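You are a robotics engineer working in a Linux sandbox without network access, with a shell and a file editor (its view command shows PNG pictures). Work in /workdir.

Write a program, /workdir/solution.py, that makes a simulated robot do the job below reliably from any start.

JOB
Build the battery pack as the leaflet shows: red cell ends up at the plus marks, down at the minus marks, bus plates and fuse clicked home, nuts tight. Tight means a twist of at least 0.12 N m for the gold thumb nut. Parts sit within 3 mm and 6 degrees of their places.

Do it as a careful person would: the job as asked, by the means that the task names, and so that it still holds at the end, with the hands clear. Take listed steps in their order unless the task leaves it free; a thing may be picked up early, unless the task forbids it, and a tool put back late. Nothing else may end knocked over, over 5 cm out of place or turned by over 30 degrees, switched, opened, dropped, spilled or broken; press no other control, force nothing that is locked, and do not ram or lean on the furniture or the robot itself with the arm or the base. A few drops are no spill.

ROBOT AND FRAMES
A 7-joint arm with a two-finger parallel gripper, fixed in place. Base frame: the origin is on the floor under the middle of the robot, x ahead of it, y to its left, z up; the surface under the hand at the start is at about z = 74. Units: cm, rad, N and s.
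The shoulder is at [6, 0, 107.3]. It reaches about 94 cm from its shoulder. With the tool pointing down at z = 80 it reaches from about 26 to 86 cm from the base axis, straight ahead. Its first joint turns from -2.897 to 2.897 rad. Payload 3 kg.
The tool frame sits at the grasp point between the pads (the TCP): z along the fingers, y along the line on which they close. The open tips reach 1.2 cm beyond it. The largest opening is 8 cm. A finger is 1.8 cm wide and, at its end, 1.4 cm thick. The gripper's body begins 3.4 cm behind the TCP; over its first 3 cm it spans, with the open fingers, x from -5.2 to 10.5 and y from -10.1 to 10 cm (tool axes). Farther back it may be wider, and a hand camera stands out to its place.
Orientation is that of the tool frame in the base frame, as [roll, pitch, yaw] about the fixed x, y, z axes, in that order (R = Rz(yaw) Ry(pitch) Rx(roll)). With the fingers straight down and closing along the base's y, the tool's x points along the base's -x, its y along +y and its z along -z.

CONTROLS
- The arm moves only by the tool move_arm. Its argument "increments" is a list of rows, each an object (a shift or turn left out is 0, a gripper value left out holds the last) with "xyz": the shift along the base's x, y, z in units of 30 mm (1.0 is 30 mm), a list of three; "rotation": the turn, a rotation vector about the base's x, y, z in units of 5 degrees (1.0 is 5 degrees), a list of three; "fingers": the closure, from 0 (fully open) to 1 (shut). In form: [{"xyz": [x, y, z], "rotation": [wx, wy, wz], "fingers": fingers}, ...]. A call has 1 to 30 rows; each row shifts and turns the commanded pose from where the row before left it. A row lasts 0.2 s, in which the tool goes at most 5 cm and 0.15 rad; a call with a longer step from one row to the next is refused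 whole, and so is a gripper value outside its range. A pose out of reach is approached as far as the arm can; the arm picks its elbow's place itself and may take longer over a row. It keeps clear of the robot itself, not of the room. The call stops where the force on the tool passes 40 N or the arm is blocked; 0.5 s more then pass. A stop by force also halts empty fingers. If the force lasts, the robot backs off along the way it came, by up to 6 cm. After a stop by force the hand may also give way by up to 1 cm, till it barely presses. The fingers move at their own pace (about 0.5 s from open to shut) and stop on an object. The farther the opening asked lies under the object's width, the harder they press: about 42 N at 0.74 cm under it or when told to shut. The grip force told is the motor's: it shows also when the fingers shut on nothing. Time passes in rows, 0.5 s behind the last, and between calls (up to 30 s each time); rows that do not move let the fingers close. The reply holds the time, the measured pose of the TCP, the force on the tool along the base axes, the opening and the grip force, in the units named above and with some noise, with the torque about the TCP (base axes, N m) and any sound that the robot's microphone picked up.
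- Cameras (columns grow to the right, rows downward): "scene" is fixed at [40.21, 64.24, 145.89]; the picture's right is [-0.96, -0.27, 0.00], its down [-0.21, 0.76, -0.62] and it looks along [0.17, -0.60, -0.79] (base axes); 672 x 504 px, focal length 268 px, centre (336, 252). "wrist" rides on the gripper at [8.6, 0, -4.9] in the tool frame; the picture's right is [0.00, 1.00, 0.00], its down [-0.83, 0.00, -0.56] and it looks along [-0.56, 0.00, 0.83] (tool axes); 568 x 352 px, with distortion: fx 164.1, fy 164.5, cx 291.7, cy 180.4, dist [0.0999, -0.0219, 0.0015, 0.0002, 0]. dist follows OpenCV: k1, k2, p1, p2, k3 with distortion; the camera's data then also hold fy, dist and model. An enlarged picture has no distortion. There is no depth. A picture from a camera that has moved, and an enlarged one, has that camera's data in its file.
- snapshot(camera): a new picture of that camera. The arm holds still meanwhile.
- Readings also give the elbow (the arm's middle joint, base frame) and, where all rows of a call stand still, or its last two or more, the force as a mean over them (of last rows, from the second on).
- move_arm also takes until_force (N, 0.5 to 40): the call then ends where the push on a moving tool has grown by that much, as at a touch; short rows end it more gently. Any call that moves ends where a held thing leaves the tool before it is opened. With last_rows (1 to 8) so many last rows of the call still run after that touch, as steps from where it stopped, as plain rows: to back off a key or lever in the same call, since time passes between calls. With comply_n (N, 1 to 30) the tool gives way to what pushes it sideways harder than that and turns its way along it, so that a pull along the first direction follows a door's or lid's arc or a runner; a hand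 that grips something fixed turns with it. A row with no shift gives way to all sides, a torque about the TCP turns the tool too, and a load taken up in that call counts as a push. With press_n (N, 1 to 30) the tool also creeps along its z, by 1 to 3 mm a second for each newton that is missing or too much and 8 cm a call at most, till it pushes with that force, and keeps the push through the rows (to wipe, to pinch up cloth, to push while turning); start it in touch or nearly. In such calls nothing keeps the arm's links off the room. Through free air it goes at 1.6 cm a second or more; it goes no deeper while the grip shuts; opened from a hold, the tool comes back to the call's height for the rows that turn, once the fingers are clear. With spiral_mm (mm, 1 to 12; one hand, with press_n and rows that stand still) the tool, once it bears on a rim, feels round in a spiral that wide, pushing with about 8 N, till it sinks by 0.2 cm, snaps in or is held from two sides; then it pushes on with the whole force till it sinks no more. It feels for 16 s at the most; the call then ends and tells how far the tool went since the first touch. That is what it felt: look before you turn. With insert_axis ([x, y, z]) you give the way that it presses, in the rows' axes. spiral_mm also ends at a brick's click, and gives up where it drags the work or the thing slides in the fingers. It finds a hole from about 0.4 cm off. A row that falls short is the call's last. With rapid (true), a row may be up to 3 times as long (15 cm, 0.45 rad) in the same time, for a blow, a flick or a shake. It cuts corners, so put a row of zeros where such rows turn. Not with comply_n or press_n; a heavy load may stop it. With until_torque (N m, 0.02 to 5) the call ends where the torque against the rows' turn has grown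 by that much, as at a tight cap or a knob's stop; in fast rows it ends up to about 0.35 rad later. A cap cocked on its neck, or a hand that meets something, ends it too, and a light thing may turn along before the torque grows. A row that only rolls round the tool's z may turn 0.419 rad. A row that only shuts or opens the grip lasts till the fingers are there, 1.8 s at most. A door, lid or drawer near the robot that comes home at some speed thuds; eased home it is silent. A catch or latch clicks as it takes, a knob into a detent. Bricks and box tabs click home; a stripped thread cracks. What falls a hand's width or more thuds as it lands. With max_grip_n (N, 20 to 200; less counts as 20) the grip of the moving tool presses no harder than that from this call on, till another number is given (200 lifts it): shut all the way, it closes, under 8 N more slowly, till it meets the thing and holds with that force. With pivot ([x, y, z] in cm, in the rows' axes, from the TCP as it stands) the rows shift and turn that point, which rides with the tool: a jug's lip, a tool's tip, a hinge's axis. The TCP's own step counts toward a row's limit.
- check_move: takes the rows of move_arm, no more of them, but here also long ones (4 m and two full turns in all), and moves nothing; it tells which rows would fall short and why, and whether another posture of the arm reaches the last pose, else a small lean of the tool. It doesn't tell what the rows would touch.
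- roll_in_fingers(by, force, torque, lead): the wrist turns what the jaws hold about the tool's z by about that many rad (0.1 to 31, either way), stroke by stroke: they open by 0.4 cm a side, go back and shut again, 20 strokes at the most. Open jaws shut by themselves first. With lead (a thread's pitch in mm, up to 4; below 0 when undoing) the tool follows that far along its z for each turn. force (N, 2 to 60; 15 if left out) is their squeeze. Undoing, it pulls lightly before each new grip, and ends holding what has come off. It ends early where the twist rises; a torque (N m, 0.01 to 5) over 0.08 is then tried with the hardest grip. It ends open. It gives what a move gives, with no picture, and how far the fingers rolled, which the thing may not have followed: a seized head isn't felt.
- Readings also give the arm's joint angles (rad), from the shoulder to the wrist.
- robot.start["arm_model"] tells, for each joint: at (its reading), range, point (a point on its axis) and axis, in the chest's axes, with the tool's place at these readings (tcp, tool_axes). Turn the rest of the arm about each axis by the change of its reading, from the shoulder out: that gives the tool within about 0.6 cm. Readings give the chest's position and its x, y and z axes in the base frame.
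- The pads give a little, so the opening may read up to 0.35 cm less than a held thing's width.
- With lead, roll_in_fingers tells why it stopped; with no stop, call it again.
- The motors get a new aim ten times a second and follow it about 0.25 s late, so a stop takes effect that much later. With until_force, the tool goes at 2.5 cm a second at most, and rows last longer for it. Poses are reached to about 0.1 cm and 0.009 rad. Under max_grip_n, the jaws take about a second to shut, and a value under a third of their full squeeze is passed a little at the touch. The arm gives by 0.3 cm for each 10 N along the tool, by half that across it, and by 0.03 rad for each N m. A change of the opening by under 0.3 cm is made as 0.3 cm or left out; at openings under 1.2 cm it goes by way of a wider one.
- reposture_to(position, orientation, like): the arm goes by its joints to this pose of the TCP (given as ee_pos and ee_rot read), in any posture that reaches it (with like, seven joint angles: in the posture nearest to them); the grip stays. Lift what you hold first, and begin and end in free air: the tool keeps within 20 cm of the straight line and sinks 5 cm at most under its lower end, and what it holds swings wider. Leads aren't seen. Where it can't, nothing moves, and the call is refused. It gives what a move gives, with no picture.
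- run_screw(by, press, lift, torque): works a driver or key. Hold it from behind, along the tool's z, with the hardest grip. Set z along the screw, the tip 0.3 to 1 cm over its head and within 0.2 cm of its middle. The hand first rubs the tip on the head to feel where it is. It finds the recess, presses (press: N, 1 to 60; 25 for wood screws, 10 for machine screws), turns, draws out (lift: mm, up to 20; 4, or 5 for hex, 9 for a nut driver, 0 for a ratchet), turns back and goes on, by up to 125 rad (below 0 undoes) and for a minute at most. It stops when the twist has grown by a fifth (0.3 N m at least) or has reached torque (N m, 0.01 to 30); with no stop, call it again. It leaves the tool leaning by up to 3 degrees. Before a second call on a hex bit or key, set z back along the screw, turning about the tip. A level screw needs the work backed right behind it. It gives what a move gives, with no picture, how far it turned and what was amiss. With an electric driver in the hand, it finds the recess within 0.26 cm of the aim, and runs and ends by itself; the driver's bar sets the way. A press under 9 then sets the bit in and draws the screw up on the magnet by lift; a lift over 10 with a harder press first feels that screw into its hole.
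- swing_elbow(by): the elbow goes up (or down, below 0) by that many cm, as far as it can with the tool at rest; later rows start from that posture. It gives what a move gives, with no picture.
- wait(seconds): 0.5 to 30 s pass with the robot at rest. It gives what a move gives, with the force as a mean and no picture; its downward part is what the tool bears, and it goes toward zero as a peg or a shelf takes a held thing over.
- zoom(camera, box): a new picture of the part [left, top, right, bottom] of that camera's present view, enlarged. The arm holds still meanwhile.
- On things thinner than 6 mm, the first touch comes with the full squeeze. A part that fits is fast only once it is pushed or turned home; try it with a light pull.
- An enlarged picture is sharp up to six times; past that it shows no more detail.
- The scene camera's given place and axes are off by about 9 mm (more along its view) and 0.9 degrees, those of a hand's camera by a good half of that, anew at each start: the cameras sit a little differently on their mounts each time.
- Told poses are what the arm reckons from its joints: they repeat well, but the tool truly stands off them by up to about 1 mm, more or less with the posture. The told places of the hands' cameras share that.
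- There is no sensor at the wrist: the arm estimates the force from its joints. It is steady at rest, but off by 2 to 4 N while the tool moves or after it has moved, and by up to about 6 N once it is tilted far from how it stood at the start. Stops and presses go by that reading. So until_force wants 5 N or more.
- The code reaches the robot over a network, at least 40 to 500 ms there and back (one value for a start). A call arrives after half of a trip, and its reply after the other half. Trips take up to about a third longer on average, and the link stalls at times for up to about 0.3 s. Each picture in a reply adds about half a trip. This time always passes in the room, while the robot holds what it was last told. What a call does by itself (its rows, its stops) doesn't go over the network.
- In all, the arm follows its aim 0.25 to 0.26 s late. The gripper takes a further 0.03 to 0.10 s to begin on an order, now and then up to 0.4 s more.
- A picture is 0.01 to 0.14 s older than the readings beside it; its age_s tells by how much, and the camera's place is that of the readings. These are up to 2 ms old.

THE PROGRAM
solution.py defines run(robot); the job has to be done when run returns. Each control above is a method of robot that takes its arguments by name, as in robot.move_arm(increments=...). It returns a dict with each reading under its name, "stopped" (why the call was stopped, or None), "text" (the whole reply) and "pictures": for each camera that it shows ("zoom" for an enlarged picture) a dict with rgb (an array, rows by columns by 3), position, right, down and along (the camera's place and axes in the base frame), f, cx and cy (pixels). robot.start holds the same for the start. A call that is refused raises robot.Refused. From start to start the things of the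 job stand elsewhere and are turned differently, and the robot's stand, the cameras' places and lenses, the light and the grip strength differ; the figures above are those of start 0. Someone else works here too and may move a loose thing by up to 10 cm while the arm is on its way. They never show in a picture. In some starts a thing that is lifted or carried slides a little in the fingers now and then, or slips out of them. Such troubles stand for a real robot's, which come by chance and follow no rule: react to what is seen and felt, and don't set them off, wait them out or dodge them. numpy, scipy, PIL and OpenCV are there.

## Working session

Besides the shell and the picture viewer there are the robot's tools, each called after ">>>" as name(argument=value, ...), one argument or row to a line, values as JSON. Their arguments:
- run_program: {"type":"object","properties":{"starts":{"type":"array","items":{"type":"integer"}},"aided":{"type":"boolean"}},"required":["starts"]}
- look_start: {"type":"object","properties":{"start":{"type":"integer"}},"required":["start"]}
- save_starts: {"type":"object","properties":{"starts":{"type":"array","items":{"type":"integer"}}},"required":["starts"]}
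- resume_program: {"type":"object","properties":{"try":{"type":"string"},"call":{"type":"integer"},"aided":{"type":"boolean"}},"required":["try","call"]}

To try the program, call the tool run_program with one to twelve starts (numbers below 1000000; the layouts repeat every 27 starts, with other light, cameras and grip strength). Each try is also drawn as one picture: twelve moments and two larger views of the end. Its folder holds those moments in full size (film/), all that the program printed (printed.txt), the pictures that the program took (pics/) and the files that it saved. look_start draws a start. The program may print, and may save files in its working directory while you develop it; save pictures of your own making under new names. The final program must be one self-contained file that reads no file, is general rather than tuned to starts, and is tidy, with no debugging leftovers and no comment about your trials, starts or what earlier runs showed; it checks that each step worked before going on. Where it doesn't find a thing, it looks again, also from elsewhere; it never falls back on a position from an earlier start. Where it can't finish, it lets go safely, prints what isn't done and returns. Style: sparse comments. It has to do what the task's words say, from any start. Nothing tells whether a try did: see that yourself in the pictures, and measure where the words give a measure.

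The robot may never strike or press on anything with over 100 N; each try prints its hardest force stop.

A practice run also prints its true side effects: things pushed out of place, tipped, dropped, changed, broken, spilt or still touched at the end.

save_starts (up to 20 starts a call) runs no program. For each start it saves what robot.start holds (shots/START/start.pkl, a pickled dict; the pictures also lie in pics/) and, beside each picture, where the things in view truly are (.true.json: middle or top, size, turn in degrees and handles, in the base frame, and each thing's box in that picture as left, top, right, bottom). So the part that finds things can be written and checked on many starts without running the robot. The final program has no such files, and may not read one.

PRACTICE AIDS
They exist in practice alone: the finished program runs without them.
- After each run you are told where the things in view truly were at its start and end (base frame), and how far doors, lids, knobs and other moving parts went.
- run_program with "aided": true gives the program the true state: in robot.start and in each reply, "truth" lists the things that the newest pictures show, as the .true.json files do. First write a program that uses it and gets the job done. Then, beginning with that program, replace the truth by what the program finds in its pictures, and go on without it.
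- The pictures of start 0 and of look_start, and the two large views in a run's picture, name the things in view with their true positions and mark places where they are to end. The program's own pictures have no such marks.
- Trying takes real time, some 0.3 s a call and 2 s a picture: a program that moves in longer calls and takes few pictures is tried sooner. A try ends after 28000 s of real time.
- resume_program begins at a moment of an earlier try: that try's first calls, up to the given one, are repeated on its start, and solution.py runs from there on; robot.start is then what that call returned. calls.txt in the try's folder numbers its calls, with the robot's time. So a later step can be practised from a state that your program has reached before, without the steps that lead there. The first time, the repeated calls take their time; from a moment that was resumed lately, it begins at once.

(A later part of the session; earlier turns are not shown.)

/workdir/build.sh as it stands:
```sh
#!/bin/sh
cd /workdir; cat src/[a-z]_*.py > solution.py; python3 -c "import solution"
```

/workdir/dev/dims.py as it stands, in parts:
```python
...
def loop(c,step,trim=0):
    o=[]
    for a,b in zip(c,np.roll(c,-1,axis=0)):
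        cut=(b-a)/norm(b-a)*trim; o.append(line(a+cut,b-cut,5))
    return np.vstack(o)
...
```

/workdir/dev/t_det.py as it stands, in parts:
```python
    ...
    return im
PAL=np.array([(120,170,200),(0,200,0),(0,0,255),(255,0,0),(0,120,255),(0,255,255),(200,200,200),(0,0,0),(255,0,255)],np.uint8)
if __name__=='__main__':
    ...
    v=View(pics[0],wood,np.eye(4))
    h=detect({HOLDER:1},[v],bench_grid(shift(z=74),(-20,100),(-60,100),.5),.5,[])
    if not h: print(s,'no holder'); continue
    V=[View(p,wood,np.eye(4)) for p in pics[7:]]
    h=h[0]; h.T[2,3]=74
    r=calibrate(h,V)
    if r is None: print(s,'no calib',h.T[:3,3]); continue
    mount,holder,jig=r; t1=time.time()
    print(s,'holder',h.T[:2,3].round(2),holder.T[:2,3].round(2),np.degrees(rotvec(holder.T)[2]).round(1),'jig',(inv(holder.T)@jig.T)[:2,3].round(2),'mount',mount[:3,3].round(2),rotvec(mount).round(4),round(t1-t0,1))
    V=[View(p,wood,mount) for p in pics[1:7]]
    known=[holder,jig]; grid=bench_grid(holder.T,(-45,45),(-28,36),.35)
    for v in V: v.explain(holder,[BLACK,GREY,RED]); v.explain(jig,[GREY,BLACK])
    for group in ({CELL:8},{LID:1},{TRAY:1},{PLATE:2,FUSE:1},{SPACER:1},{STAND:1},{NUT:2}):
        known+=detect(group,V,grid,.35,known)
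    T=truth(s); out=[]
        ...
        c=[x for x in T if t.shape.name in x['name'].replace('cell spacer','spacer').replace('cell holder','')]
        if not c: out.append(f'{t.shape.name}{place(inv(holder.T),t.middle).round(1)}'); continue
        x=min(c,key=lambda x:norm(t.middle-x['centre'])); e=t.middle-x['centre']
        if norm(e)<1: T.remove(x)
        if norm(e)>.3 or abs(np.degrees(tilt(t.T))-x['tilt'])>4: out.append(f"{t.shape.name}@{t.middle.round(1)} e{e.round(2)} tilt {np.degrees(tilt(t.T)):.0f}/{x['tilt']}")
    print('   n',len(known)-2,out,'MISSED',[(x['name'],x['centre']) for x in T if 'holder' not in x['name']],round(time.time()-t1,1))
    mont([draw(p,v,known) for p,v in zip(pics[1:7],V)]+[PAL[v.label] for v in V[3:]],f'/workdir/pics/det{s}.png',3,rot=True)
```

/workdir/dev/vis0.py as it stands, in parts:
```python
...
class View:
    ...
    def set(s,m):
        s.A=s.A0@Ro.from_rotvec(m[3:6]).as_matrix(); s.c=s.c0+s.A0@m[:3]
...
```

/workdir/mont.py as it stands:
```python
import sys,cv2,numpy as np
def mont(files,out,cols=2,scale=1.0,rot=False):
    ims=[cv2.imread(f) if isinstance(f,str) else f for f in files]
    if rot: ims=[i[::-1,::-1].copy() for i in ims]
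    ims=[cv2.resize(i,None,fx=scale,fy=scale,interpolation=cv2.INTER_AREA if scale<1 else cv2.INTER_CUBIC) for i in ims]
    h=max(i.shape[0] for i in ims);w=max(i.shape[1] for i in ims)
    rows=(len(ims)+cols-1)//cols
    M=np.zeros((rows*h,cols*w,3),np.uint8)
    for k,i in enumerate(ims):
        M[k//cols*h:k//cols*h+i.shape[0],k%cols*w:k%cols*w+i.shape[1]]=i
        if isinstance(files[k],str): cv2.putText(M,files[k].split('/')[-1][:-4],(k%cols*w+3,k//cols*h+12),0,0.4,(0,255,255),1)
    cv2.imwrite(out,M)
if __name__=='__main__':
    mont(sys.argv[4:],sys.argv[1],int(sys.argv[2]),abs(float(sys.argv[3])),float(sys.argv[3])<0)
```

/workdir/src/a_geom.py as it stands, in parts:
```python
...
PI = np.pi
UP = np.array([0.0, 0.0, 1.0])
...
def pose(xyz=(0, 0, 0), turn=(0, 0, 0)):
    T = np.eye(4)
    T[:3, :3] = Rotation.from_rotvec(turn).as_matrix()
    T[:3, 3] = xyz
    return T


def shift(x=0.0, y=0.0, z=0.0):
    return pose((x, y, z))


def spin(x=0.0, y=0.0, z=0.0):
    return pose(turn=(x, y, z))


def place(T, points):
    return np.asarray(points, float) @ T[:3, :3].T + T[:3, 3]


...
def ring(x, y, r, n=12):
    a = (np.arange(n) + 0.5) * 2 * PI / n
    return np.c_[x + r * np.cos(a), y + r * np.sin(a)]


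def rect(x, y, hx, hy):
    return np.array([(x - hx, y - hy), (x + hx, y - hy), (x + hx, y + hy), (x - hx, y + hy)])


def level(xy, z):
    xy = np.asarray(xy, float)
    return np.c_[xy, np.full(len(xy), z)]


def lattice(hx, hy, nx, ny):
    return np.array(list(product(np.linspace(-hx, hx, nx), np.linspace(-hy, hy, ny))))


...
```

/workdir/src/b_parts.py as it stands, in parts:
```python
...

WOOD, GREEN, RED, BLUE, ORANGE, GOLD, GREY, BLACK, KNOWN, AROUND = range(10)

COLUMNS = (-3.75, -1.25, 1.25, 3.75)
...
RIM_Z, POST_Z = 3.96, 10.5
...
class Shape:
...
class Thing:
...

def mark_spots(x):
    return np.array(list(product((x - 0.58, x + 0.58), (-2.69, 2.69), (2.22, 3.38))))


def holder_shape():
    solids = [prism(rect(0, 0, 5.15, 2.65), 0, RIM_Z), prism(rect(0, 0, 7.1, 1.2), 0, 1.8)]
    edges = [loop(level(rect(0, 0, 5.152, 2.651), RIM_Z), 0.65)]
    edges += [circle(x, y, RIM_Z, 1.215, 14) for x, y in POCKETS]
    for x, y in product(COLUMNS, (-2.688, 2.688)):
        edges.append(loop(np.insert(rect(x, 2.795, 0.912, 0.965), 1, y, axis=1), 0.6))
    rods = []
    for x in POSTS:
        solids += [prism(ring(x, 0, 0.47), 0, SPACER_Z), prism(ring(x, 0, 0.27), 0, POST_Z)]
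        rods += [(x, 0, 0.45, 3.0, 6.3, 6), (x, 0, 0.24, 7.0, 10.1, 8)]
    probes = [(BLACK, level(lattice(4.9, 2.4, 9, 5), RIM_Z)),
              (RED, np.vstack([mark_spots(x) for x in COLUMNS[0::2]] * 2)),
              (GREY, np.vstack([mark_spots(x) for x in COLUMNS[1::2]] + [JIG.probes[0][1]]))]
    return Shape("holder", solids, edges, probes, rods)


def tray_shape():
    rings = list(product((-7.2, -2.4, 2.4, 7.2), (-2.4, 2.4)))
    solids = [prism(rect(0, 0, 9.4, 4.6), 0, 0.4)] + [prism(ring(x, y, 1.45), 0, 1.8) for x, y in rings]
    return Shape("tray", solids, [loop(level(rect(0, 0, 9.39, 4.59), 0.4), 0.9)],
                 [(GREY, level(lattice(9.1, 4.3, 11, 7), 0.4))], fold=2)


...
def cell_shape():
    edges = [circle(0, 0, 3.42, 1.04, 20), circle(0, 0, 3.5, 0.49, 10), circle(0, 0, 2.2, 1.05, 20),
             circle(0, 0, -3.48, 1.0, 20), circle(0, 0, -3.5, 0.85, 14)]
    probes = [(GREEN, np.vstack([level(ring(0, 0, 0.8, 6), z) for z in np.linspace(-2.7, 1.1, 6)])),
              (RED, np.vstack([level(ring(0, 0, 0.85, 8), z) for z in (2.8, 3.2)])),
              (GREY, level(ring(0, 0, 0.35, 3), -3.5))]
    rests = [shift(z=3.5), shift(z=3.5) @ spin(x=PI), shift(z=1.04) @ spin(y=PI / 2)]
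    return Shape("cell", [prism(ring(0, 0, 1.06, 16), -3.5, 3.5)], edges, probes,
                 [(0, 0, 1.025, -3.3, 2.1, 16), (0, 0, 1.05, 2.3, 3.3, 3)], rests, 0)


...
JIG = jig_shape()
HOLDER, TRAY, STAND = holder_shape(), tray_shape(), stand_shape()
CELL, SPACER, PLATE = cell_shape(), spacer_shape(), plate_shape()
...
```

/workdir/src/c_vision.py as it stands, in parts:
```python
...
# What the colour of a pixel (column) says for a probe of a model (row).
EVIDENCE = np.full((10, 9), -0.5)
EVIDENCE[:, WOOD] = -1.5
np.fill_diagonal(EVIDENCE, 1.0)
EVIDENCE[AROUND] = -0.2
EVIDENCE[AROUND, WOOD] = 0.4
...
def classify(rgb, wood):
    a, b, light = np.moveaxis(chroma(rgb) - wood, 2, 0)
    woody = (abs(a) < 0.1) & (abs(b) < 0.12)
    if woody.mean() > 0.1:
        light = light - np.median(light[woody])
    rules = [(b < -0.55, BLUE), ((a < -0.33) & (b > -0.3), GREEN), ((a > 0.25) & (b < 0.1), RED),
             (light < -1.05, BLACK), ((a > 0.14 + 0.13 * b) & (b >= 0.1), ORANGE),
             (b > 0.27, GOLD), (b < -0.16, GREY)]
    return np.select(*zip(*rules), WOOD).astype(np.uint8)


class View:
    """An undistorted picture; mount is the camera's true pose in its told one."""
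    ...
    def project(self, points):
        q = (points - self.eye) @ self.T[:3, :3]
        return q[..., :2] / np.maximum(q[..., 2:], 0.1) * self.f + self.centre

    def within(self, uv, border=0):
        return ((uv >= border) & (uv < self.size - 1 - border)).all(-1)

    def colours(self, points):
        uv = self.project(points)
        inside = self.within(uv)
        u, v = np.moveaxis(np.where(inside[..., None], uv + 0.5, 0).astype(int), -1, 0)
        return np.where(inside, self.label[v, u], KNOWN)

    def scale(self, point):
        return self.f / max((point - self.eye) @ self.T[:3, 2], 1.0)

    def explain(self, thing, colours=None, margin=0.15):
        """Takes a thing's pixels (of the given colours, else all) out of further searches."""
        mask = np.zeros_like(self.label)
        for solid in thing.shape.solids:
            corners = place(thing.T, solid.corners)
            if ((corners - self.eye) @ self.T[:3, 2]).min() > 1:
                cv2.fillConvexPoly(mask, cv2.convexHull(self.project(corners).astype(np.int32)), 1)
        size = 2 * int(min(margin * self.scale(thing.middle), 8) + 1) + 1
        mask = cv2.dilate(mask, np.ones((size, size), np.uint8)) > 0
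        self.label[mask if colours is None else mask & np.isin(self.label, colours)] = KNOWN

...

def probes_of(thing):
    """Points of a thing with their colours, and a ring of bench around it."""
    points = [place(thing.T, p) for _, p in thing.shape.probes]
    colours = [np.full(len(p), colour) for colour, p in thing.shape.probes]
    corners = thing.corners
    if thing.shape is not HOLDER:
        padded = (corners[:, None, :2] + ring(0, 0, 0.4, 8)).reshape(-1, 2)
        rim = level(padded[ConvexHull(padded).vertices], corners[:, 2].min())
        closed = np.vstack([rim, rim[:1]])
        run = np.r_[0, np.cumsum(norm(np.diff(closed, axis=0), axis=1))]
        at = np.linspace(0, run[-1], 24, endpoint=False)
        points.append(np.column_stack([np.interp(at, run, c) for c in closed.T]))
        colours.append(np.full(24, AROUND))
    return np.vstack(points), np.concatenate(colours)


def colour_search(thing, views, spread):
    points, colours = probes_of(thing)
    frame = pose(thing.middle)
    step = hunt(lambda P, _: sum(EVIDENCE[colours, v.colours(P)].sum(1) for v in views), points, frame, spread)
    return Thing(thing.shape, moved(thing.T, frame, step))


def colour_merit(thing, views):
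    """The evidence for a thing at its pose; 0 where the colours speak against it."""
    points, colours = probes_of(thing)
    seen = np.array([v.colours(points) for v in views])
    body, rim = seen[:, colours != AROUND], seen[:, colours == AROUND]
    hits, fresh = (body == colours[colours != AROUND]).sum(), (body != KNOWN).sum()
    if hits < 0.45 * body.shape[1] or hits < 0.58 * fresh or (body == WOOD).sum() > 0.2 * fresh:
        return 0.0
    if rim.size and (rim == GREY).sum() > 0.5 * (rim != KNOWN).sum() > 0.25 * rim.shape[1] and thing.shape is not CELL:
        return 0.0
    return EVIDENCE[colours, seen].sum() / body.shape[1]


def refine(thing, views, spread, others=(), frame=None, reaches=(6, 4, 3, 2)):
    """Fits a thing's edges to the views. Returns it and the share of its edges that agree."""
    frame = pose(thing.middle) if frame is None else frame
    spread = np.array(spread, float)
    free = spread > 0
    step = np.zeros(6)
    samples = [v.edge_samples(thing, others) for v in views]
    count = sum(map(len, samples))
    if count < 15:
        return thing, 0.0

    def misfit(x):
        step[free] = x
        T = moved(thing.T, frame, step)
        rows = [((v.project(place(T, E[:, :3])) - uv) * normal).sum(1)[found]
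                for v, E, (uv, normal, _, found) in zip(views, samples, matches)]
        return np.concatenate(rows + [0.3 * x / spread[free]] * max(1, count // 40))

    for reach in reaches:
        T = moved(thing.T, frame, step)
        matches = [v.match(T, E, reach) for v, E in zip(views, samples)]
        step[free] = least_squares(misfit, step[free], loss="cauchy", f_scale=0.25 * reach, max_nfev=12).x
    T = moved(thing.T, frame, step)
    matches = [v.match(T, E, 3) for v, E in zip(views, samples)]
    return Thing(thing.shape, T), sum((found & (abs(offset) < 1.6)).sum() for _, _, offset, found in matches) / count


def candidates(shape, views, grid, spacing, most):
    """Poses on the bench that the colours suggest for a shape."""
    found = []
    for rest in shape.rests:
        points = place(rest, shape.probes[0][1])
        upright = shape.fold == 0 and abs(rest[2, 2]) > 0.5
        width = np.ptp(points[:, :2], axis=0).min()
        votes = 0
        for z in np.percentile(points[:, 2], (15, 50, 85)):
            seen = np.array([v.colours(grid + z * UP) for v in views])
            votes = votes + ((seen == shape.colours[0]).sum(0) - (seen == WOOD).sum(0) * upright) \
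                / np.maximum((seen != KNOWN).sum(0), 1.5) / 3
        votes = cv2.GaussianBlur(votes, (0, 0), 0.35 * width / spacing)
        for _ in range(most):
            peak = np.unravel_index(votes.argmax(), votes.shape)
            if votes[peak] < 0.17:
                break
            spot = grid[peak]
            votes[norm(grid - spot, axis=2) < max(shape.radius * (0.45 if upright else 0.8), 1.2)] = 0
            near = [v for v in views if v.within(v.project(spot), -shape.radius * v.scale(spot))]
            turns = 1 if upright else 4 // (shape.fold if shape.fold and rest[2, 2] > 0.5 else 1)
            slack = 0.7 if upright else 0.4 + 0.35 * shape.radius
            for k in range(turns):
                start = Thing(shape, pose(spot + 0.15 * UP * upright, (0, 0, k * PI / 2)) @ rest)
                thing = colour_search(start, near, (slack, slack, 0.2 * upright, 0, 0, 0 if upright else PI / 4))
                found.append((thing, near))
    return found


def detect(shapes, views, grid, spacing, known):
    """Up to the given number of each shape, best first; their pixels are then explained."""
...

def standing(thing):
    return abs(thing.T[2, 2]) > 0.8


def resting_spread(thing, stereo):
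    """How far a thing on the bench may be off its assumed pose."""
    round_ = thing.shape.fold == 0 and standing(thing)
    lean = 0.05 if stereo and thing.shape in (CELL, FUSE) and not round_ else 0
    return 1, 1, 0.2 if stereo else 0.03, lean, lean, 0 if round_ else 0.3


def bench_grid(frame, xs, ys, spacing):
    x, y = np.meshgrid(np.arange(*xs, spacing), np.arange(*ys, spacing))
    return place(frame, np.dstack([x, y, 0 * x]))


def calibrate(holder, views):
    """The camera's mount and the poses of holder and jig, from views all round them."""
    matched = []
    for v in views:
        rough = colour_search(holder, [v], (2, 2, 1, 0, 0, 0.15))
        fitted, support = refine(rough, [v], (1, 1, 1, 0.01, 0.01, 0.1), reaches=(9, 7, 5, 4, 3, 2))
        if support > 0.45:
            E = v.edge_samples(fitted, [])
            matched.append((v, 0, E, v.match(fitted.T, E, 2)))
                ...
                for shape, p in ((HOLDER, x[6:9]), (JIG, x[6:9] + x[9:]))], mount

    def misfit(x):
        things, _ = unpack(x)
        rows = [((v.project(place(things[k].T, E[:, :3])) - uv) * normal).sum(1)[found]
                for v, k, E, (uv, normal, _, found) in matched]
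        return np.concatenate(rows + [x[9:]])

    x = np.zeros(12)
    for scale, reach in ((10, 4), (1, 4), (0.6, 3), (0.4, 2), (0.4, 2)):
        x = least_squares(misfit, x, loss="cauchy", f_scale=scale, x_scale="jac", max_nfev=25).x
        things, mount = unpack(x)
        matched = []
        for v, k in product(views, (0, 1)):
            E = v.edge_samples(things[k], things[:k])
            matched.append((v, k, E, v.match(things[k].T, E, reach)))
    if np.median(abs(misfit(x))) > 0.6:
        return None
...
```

View /workdir/pics/m.png

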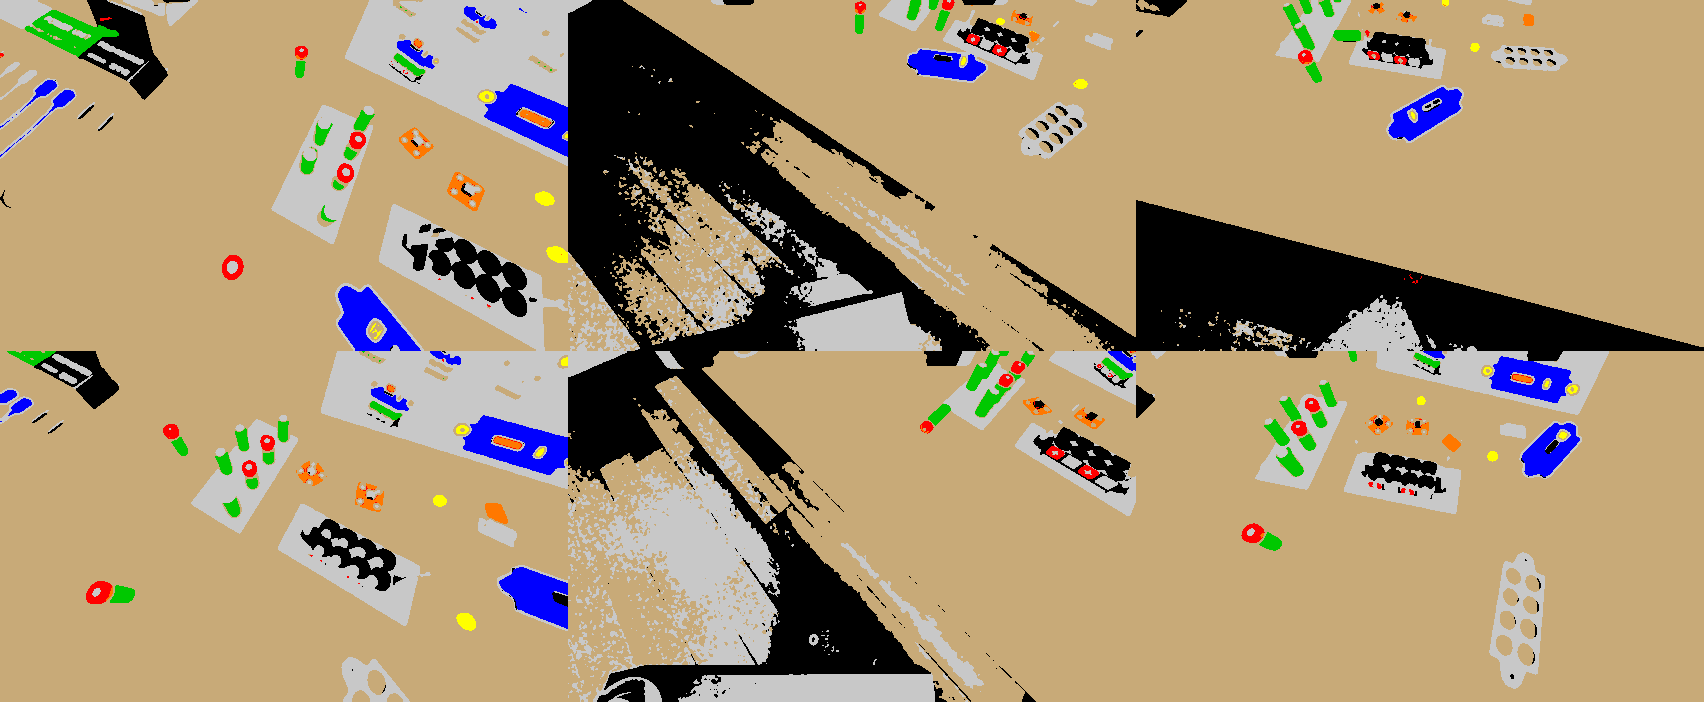

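```bash
cd /workdir; python3 - <<'EOF'
import re
s=open('src/b_parts.py').read()
s=s.replace("GREY, BLACK, KNOWN, AROUND = range(10)","GREY, DIM, BLACK, KNOWN, AROUND = range(11)")
a=s.index("def mark_spots"); b=s.index("def holder_shape"); s=s[:a]+s[b:]
a=s.index("    probes = [(BLACK, level(lattice(4.9, 2.4, 9, 5), RIM_Z)),"); b=s.index("def tray_shape")
s=s[:a]+'''    probes = [(BLACK, level(lattice(4.9, 2.4, 9, 5), RIM_Z)), JIG.probes[0],
              (WOOD, loop(level(rect(0, 0, 9.8, 4.6), 0), 3)[:, :3])]
    return Shape("holder", solids, edges, probes, rods, fold=2)


'''+s[b:]
open('src/b_parts.py','w').write(s)
s=open('src/c_vision.py').read()
s=s.replace('''EVIDENCE = np.full((10, 9), -0.5)
EVIDENCE[:, WOOD] = -1.5
np.fill_diagonal(EVIDENCE, 1.0)
''','''EVIDENCE = np.full((AROUND + 1, KNOWN + 1), -0.5)
EVIDENCE[:, WOOD] = -1.5
np.fill_diagonal(EVIDENCE, 1.0)
EVIDENCE[[GREY, BLACK], DIM] = 0.8
''')
s=s.replace("(b > 0.27, GOLD), (b < -0.16, GREY)]","(b > 0.27, GOLD), ((b < -0.16) & (light < -0.6), DIM), (b < -0.16, GREY)]")
s=s.replace("self.label[mask if colours is None else mask & np.isin(self.label, colours)] = KNOWN",
"self.label[mask if colours is None else mask & np.isin(self.label, [DIM, GREY, BLACK, *colours])] = KNOWN")
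s=s.replace('''    hits, fresh = (body == colours[colours != AROUND]).sum(), (body != KNOWN).sum()
    if hits < 0.45 * body.shape[1] or hits < 0.58 * fresh or (body == WOOD).sum() > 0.2 * fresh:''','''    says = EVIDENCE[colours[colours != AROUND], body]
    hits, fresh = (says > 0).sum(), (body != KNOWN).sum()
    if hits < 0.45 * body.shape[1] or hits < 0.58 * fresh or (says < -1).sum() > 0.2 * fresh:''')
s=s.replace('''            votes = votes + ((seen == shape.colours[0]).sum(0) - (seen == WOOD).sum(0) * upright) \\
                / np.maximum((seen != KNOWN).sum(0), 1.5) / 3
        votes = cv2.GaussianBlur(votes, (0, 0), 0.35 * width / spacing)
''','''            hits = (EVIDENCE[shape.colours[0], seen] > 0).sum(0) - upright * (seen == WOOD).sum(0)
            votes = votes + hits / np.maximum((seen != KNOWN).sum(0), 1) / 3
        near, far = (cv2.GaussianBlur(votes, (0, 0), s / spacing) for s in (0.35 * width, 1.5 * shape.radius))
        votes = near - np.maximum(far, 0)
''').replace("votes[peak] < 0.17","votes[peak] < 0.12")
s=s.replace('''    x = np.zeros(12)
''','''    x = np.zeros(12)
''').replace("return np.concatenate(rows + [x[9:]])","return np.concatenate(rows + [x[9:], 50 * x[3:6]])")
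s=s.replace('''def calibrate(holder, views):''','''def find_holder(view, bench):
    grid = bench_grid(shift(*view.eye[:2], bench), (-60, 60), (-60, 60), 0.5)
    rough = [thing for thing, _ in candidates(HOLDER, [view], grid, 0.5, 6) if colour_merit(thing, [view]) > 0]
    fits = [refine(thing, [view], (1, 1, 1, 0, 0, 0.3)) for thing in rough]
    holder, support = max(fits, key=lambda fit: fit[1], default=(None, 0))
    if support < 0.7:
        return None
    holder.T[2, 3] = bench
    return holder


def plus_columns(holder, views):
    """For each column of the holder, the share of its marks that shows red."""
    shares = []
    for x in COLUMNS:
        seen = []
        for v, y in product(views, (-2.69, 2.69)):
            if place(inv(holder.T), v.eye)[1] / y > 2:
                seen.append(v.colours(place(holder.T, np.insert(lattice(0.7, 0.7, 7, 7) + (x, 2.8), 1, y, axis=1))))
        shares.append(np.mean(np.array(seen) == RED) if seen else 0.0)
    return np.array(shares)


def calibrate(holder, views):''')
open('src/c_vision.py','w').write(s)
s=open('dev/t_det.py').read()
s=s.replace("h=detect({HOLDER:1},[v],bench_grid(shift(z=74),(-20,100),(-60,100),.5),.5,[])","h=find_holder(v,74) or find_holder(View(pics[2],wood,np.eye(4)),74)")
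s=s.replace("V=[View(p,wood,np.eye(4)) for p in pics[7:]]\n    h=h[0]; h.T[2,3]=74","V=[View(p,wood,np.eye(4)) for p in pics[7:]+[pics[2],pics[5]]]")
s=s.replace("mount,holder,jig=r; t1=time.time()","mount,holder,jig=r; t1=time.time(); pl=plus_columns(holder,V); print(pl.round(2),find_holder(v,74) is not None,end=' ')\n    if pl[0]<pl[1]: holder.T=holder.T@spin(z=PI)")
s=s.replace("(200,200,200),(0,0,0)","(200,200,200),(100,100,100),(0,0,0)").replace("v.explain(holder,[BLACK,GREY,RED]); v.explain(jig,[GREY,BLACK])","v.explain(holder,[RED]); v.explain(jig,[])")
s=s.replace("print('   n',len(known)-2,out,'MISSED',[(x['name'],x['centre']) for x in T if 'holder' not in x['name']],round(time.time()-t1,1))","print('   n',len(known)-2,out[:6],'MISSED',[(x['name'],x['centre']) for x in T if 'holder' not in x['name']][:4],round(time.time()-t1,1))")
open('dev/t_det.py','w').write(s)
EOF
./build.sh; python3 dev/t_det.py 0 2 3 4 6 8 9 10 11 13
```

```text
[0.   0.65 0.   0.69] True 0 holder [56.16 12.06] [55.94 12.09] -89.9 jig [ 0.01 -0.01] mount [ 0.24  0.45 -0.48] [ 0.0083 -0.0041 -0.0107] 0.7
   n 15 ['cell@[67.8 28.8 77.5] e[-0.11  0.1  -0.38] tilt 0/180', 'cell@[53.4 28.7 78. ] e[-0.11  0.04  0.1 ] tilt 0/180', 'tray[-19.1   4.7   0.9]', 'spacer@[82.7 17.5 74.7] e[41.22 23.38 -0.34] tilt 0/0', 'fuse stand[17.5 13.7  0.8]', 'nut@[72.9 12.5 74.7] e[-0.17  0.03  0.15] tilt 90/0'] MISSED [('lithium cell', [42.9, 27.5, 77.5]), ('lithium cell', [58.3, 33.5, 77.9]), ('grey cell spacer', [41.5, -5.9, 75.0])] 5.7
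[0.   0.69 0.   0.68] True 2 holder [56.59  1.63] [56.04  1.98] -90.1 jig [0. 0.] mount [ 0.42 -0.09 -0.77] [-0.0057  0.0029  0.0062] 0.8
   n 15 ['cell@[67.9 18.6 77.9] e[ 0.04 -0.05  0.03] tilt 0/180', 'cell@[53.5 18.6 78. ] e[ 0.02 -0.05  0.08] tilt 0/180', 'tray[-19.1   4.6   0.9]', 'fuse stand[17.5 13.7  0.8]'] MISSED [('lithium cell', [44.0, 25.9, 77.5]), ('lithium cell', [58.3, 23.5, 77.9])] 6.2
[0.   0.69 0.   0.74] True 3 holder [38.09 48.24] [38.18 48.08] -45.2 jig [-0.01 -0.  ] mount [-0.06 -0.24  0.21] [ 0.0001 -0.0035  0.0021] 0.7
   n 14 ['cell@[34.9 68.3 77.8] e[ 0.05  0.05 -0.13] tilt 0/180', 'cell@[24.6 58.1 78. ] e[0.03 0.03 0.09] tilt 0/180', 'tray[-19.1   4.7   0.9]', 'fuse stand[17.5 13.7  0.8]', 'nut@[46.2 51.  74.7] e[-4.77 -2.12  0.08] tilt 90/0', 'nut@[51.  53.3 74.5] e[ 0.04  0.21 -0.08] tilt 90/0'] MISSED [('lithium cell', [14.1, 54.3, 77.5]), ('lithium cell', [24.6, 64.9, 77.9]), ('grey cell spacer', [39.1, 18.7, 75.0])] 6.7
[0.72 0.   0.72 0.  ] True 4 holder [38.47 54.9 ] [38.15 55.13] -45.1 jig [ 0. -0.] mount [-0.19  0.33  0.66] [0.0072 0.0071 0.0071] 0.8
   n 14 ['cell@[34.8 75.3 78. ] e[-0.   -0.06  0.11] tilt 0/180', 'tray[-19.1   4.7   0.9]', 'fuse stand[17.5 13.7  0.8]', 'nut@[48.3 59.  74.7] e[-0.05  0.    0.08] tilt 90/0'] MISSED [('lithium cell', [24.6, 72.0, 77.9]), ('lithium cell', [24.6, 65.2, 77.9]), ('grey cell spacer', [22.1, 50.3, 75.0])] 6.2
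[0.67 0.   0.71 0.  ] True 6 holder [46.03 55.43] [45.29 55.21] -45.5 jig [-0. -0.] mount [ 0.33  0.28 -0.46] [0.0096 0.0008 0.0034] 0.7
   n 15 ['cell@[42.1 75.4 77.9] e[ 0.17  0.05 -0.01] tilt 0/180', 'cell@[31.8 72.2 77.9] e[ 0.13  0.19 -0.01] tilt 0/180', 'tray[-19.1   4.5   0.9]', 'spacer@[55.6 81.9 74.8] e[ 9.56 45.15 -0.22] tilt 0/0', 'fuse stand[17.5 13.7  0.7]', 'nut@[56.4 43.8 74.8] e[-0.04 -0.04  0.2 ] tilt 90/0'] MISSED [('lithium cell', [20.3, 64.7, 77.5]), ('lithium cell', [31.7, 65.2, 77.9]), ('grey cell spacer', [46.0, 36.8, 75.0])] 6.1
[0.   0.74 0.   0.75] True 8 holder [71.6   7.82] [70.94  6.91] -90.2 jig [ 0.01 -0.01] mount [-0.53 -0.36 -0.72] [ 0.0016 -0.0075 -0.0005] 0.7
   n 17 ['cell@[82.9 23.6 77.9] e[-0.04 -0.13  0.04] tilt 0/180', 'cell@[78.1 28.4 77.9] e[-0.03 -0.08  0.  ] tilt 0/180', 'cell@[68.4 23.6 77.9] e[-0.06 -0.07  0.03] tilt 0/180', 'cell@[73.3 28.4 77.3] e[-0.03 -0.08 -0.59] tilt 0/180', 'tray[-19.1   4.7   0.9]', 'spacer@[96.7 10.5 75. ] e[3.205e+01 2.846e+01 2.000e-02] tilt 0/0'] MISSED [('grey cell spacer', [64.6, -18.0, 75.0])] 6.3
[0.69 0.   0.65 0.  ] True 9 holder [34.93 52.3 ] [34.75 51.59] -45.6 jig [-0.05 -0.01] mount [ 0.07  0.01 -0.41] [ 0.0064 -0.0071  0.0086] 0.8
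   n 15 ['cell@[28.1 75.4 77.5] e[ 0.15  0.16 -0.44] tilt 0/0', 'cell@[31.4 71.9 77.7] e[ 0.14  0.07 -0.23] tilt 0/180', 'cell@[21.2 68.6 77.8] e[ 0.1   0.21 -0.14] tilt 0/180', 'tray[-19.2   4.5   0.9]', 'spacer@[51.4 74.3 75. ] e[-3.660e+00  3.698e+01 -3.000e-02] tilt 0/0', 'fuse stand[17.4 13.8  0.8]'] MISSED [('lithium cell', [21.1, 61.7, 77.9]), ('lithium cell', [24.5, 71.8, 77.9]), ('grey cell spacer', [55.1, 37.3, 75.0])] 6.1
[0.   0.67 0.   0.67] True 10 holder [45.53 47.79] [45.28 48.  ] -45.0 jig [-0.   -0.02] mount [-0.19 -0.18  0.56] [0.0026 0.0093 0.0016] 0.8
   n 15 ['cell@[41.9 68.2 77.9] e[-0.03 -0.11  0.01] tilt 0/180', 'tray[-7.5 25.9  0.9]', 'spacer@[37.  64.3 74.9] e[-13.68  39.56  -0.06] tilt 0/0', 'fuse stand[-21.3  -3.4   0.5]', 'nut@[56.5 45.9 74.7] e[ 0.06 -0.23  0.15] tilt 90/0'] MISSED [('lithium cell', [31.7, 64.9, 77.9]), ('lithium cell', [31.7, 58.1, 77.9]), ('grey cell spacer', [50.7, 24.7, 75.0])] 5.7
[0.   0.64 0.   0.63] True 11 holder [56.67 17.52] [56.08 17.04] -89.9 jig [-0.  0.] mount [-0.15 -0.24 -0.42] [ 0.0088  0.0025 -0.0087] 0.7
   n 15 ['cell@[67.9 33.8 77.8] e[-0.01  0.06 -0.14] tilt 0/180', 'cell@[53.6 33.7 78. ] e[0.09 0.01 0.05] tilt 0/180', 'tray[-3.8 27.2  0.6]', 'spacer@[62.8 34.4 75.2] e[19.49 27.66  0.24] tilt 0/0', 'fuse stand[17.5 13.7  0.9]', 'nut@[70.3  7.8 74.7] e[0.14 0.06 0.08] tilt 90/0'] MISSED [('lithium cell', [38.2, 39.8, 77.5]), ('lithium cell', [58.3, 38.5, 77.9]), ('grey cell spacer', [43.3, 6.7, 75.0])] 5.4
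[0.   0.74 0.   0.73] True 13 holder [44.25 47.05] [45.27 47.99] -45.1 jig [ 0.   -0.01] mount [-1.17  0.55 -0.2 ] [-0.0111  0.0055  0.0022] 0.7
   n 16 ['tray[-19.1   4.7   0.9]', 'spacer@[59.4 70.7 74.9] e[ 8.39 43.57 -0.08] tilt 0/0', 'fuse stand[17.5 13.7  0.8]', 'nut@[60.9 53.2 74.6] e[ 0.07 -0.1   0.05] tilt 90/0'] MISSED [('lithium cell', [31.7, 64.9, 77.9]), ('grey cell spacer', [51.0, 27.1, 75.0])] 5.8
```

```bash
cd /workdir; python3 - <<'EOF'
s=open('src/b_parts.py').read()
s=s.replace('''    probes = [(GREEN, np.vstack([level(ring(0, 0, 0.8, 6), z) for z in np.linspace(-2.7, 1.1, 6)])),
              (RED, np.vstack([level(ring(0, 0, 0.85, 8), z) for z in (2.8, 3.2)])),
              (GREY, level(ring(0, 0, 0.35, 3), -3.5))]
''','''    probes = [(GREEN, np.vstack([level(ring(0, 0, 0.8, 6), z) for z in np.linspace(-2.9, 1.1, 7)])),
              (RED, np.vstack([level(ring(0, 0, 0.85, 10), z) for z in (3.0, 3.4)])),
              (GREY, level(ring(0, 0, 0.45, 10), -3.5))]
''')
open('src/b_parts.py','w').write(s)
s=open('src/c_vision.py').read()
a=s.index("def probes_of"); b=s.index("def colour_search")
s=s[:a]+'''def probes_of(thing):
    """Points of a thing with their colours, and a ring of bench around it."""
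    points = np.vstack([place(thing.T, p) for _, p in thing.shape.probes])
    colours = np.concatenate([np.full(len(p), colour) for colour, p in thing.shape.probes])
    corners = thing.corners
    foot = corners[:, 2].min()
    if thing.shape is CELL:
        shown = points[:, 2] > foot + 1.7 if standing(thing) else colours != GREY
        points, colours = points[shown], colours[shown]
    padded = (corners[:, None, :2] + ring(0, 0, 0.4, 8)).reshape(-1, 2)
    rim = level(padded[ConvexHull(padded).vertices], foot)
    rim = np.vstack([rim, rim[:1]])
    run = np.r_[0, np.cumsum(norm(np.diff(rim, axis=0), axis=1))]
    at = np.linspace(0, run[-1], 0 if thing.shape is HOLDER else 24, endpoint=False)
    rim = np.column_stack([np.interp(at, run, c) for c in rim.T])
    return np.vstack([points, rim]), np.r_[colours, np.full(len(at), AROUND)]


'''+s[b:]
a=s.index("def colour_merit"); b=s.index("def refine")
s=s[:a]+'''def colour_merit(thing, views):
    """The evidence for a thing at its pose; 0 where the colours speak against it."""
    points, colours = probes_of(thing)
    says = np.array([EVIDENCE[colours, v.colours(points)] for v in views])
    body = says[:, colours != AROUND]
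    hits, fresh = (body > 0).sum(), (body != 0).sum()
    if hits < 0.4 * body.shape[1] or hits < 0.5 * fresh or (body < -1).sum() > 0.25 * fresh:
        return 0.0
    for colour in {RED, ORANGE, BLACK} & set(colours):
        part = says[:, colours == colour]
        if (part > 0).sum() < 0.25 * (part != 0).sum():
            return 0.0
    return max(says.sum() / np.sqrt(fresh * body.shape[1]), 0.0)


'''+s[b:]
a=s.index("def candidates"); b=s.index("def standing")
s=s[:a]+'''def candidates(shape, views, grid, most, shut=None):
    """Poses on the bench that the colours suggest for a shape, each with the views that show it."""
    spacing = norm(grid[0, 1] - grid[0, 0])
    found = []
    for rest in shape.rests:
        points, colours = probes_of(Thing(shape, rest))
        points = points[colours == shape.colours[0]]
        upright = shape.fold == 0 and abs(rest[2, 2]) > 0.5
        votes = 0
        for z in np.percentile(points[:, 2], (15, 50, 85)):
            seen = np.array([v.colours(grid + z * UP) for v in views])
            hits = (EVIDENCE[shape.colours[0], seen] > 0).sum(0) - upright * (seen == WOOD).sum(0)
            votes = votes + np.maximum(hits, 0) / np.maximum((seen != KNOWN).sum(0), 1) / 3
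        if shut is not None:
            votes[shut] = 0
        widths = 0.35 * np.ptp(points[:, :2], axis=0).min(), 1.5 * shape.radius
        votes = np.subtract(*(cv2.GaussianBlur(votes, (0, 0), w / spacing) for w in widths))
        for _ in range(most):
            peak = np.unravel_index(votes.argmax(), votes.shape)
            if votes[peak] < 0.1:
                break
            spot = grid[peak]
            votes[norm(grid - spot, axis=2) < (1.6 if upright else 0.8 * shape.radius + 0.4)] = 0
            near = [v for v in views if v.within(v.project(spot + 2 * UP), -0.5 * shape.radius * v.scale(spot))]
            turns = 1 if upright else 4 // (shape.fold if shape.fold and rest[2, 2] > 0.5 else 1)
            slack = 0.8 if upright else 0.4 + 0.35 * shape.radius
            for k in range(turns if near else 0):
                start = Thing(shape, pose(spot, (0, 0, k * PI / 2)) @ rest)
                found.append((colour_search(start, near, (slack, slack, 0, 0, 0, 0 if upright else PI / 4)), near))
    return found


def detect(counts, views, grid, known, shut=None):
    """Up to the given number of each shape, best first; their pixels are then explained."""
    pool = []
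    for shape, count in counts.items():
        for thing, near in candidates(shape, views, grid, 2 * count + 3, shut):
            if colour_merit(thing, near) > 0:
                thing, support = refine(thing, near, resting_spread(thing, len(near) > 1), known)
                pool.append((thing, near, support))
    things = []
    while True:
        pool = [(thing, near, support) for thing, near, support in pool if support > 0.4
                and sum(t.shape is thing.shape for t in things) < counts[thing.shape]
                and all(norm(t.middle - thing.middle) > 1.5 for t in things)]
        merits = [colour_merit(thing, near) * support ** 2 for thing, near, support in pool]
        if max(merits, default=0) < 0.04:
            return things
        thing, near, _ = pool.pop(int(np.argmax(merits)))
        things.append(thing)
        for v in near:
            v.explain(thing, thing.shape.colours)


def backdrop(views, grid, ahead):
    """Where on the grid something large (the leaflet) stands behind the work."""
    spacing = norm(grid[0, 1] - grid[0, 0])
    seen = np.array([v.colours(grid) for v in views])
    unseen = (seen == KNOWN).all(0)
    covered = ~unseen & ~(seen == WOOD).any(0)
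    disc = cv2.getStructuringElement(cv2.MORPH_ELLIPSE, (2 * int(1.7 / spacing) + 1,) * 2)
    count, blobs = cv2.connectedComponents(cv2.morphologyEx(covered.astype(np.uint8), cv2.MORPH_OPEN, disc))
    depth = grid @ ahead
    beyond = cv2.dilate((unseen | (depth > depth.max() - 1)).astype(np.uint8), disc) > 0
    result = []
    for k in range(1, count):
        blob = blobs == k
        pale = (seen[:, blob] == GREY).any(0).sum() * spacing ** 2
        if pale > 25 and (blob & beyond).any() and depth[blob].min() > np.median(depth):
            result.append(blob)
    return result


'''+s[b:]
s=s.replace("candidates(HOLDER, [view], grid, 0.5, 6)","candidates(HOLDER, [view], grid, 6)")
s=s.replace('''    return 1, 1, 0.2 if stereo else 0.03, lean''','''    return 1, 1, 0.2 if stereo or thing.shape is CELL else 0.03, lean''')
open('src/c_vision.py','w').write(s)
s=open('dev/t_det.py').read()
s=s.replace("    for v in V: v.explain(holder","    B=backdrop(V,grid,holder.T[:3,1]); shut=cv2.dilate(np.uint8(sum(B,np.zeros(grid.shape[:2]))),np.ones((5,5)))>0; print('   leaf',[(place(inv(holder.T),grid[b]).min(0)[:2].round(),place(inv(holder.T),grid[b]).max(0)[:2].round()) for b in B],end='')\n    for v in V: v.explain(holder")
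s=s.replace("detect(group,V,grid,.35,known)","detect(group,V,grid,known,shut)")
s=s.replace("    print(s,'holder'","    print(s) if 1 else print(s,'holder'").replace("print(pl.round(2),find_holder(v,74) is not None,end=' ')","")
s=s.replace("if not c: out.append(f'{t.shape.name}{place(inv(holder.T),t.middle).round(1)}'); continue","if not c:\n            q=place(inv(holder.T),t.middle)[:2]\n            if min(norm(q-(-19.1,4.7)),norm(q-(17.5,13.7)))>.3: out.append(f'{t.shape.name}{q.round(1)}')\n            continue")
open('dev/t_det.py','w').write(s)
EOF
./build.sh; python3 dev/t_det.py 0 2 3 4 6 8 9 10 11 13
```

```text
0
   leaf [(array([-11.,  20.]), array([35., 36.]))]   n 17 [] MISSED [] 5.8
2
   leaf [(array([-24.,  21.]), array([19., 35.]))]   n 16 ['cell@[58.3 18.6 77.3] e[ 0.03 -0.07 -0.65] tilt 0/0'] MISSED [('lithium cell', [44.0, 25.9, 77.5])] 6.2
3
   leaf [(array([-31.,  28.]), array([ 9., 34.]))]   n 17 ['cell@[31.5 65.  77.3] e[ 0.06  0.06 -0.57] tilt 0/0', 'spacer@[41.5 75.2 74.9] e[ 2.38 56.54 -0.08] tilt 0/0', 'nut[3.7 7.7]'] MISSED [('grey cell spacer', [39.1, 18.7, 75.0])] 6.5
4
   leaf [(array([-28.,  21.]), array([20., 35.])), (array([-12.,  27.]), array([21., 35.]))]   n 16 [] MISSED [('orange fuse', [62.1, 39.5, 74.4])] 7.2
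6
   leaf [(array([-33.,  23.]), array([15., 33.]))]   n 16 [] MISSED [('lithium cell', [20.3, 64.7, 77.5])] 7.7
8
   leaf [(array([-26.,  22.]), array([22., 34.]))]   n 17 [] MISSED [] 8.3
9
   leaf [(array([-16.,  21.]), array([28., 35.]))]   n 17 ['cell@[28.1 75.4 77.4] e[ 0.15  0.16 -0.46] tilt 0/0'] MISSED [] 7.1
10
   leaf [(array([ 3., 29.]), array([26., 34.]))]   n 17 ['cell@[35.1 61.4 77.2] e[ 0.01 -0.1  -0.73] tilt 0/0'] MISSED [] 7.2
11
   leaf [(array([-15.,  22.]), array([28., 34.]))]   n 16 [] MISSED [('lithium cell', [38.2, 39.8, 77.5])] 6.9
13
   leaf [(array([-13.,  20.]), array([31., 36.]))]   n 16 ['cell@[35.1 61.4 77.3] e[ 0.03 -0.12 -0.63] tilt 0/0'] MISSED [('grey cell spacer', [51.0, 27.1, 75.0])] 7.1
```

```bash
cd /workdir; python3 - <<'EOF'
import cv2,numpy as np
from mont import mont
def part(s,ks):
    i=cv2.imread(f'pics/det{s}.png'); return [i[k//3*351:k//3*351+351,k%3*568:k%3*568+568] for k in ks]
mont(part(2,(2,3,6))+part(3,(0,4,5))+part(4,(4,5,8)),'pics/m.png',3)
EOF
```

```text
(no output)
```

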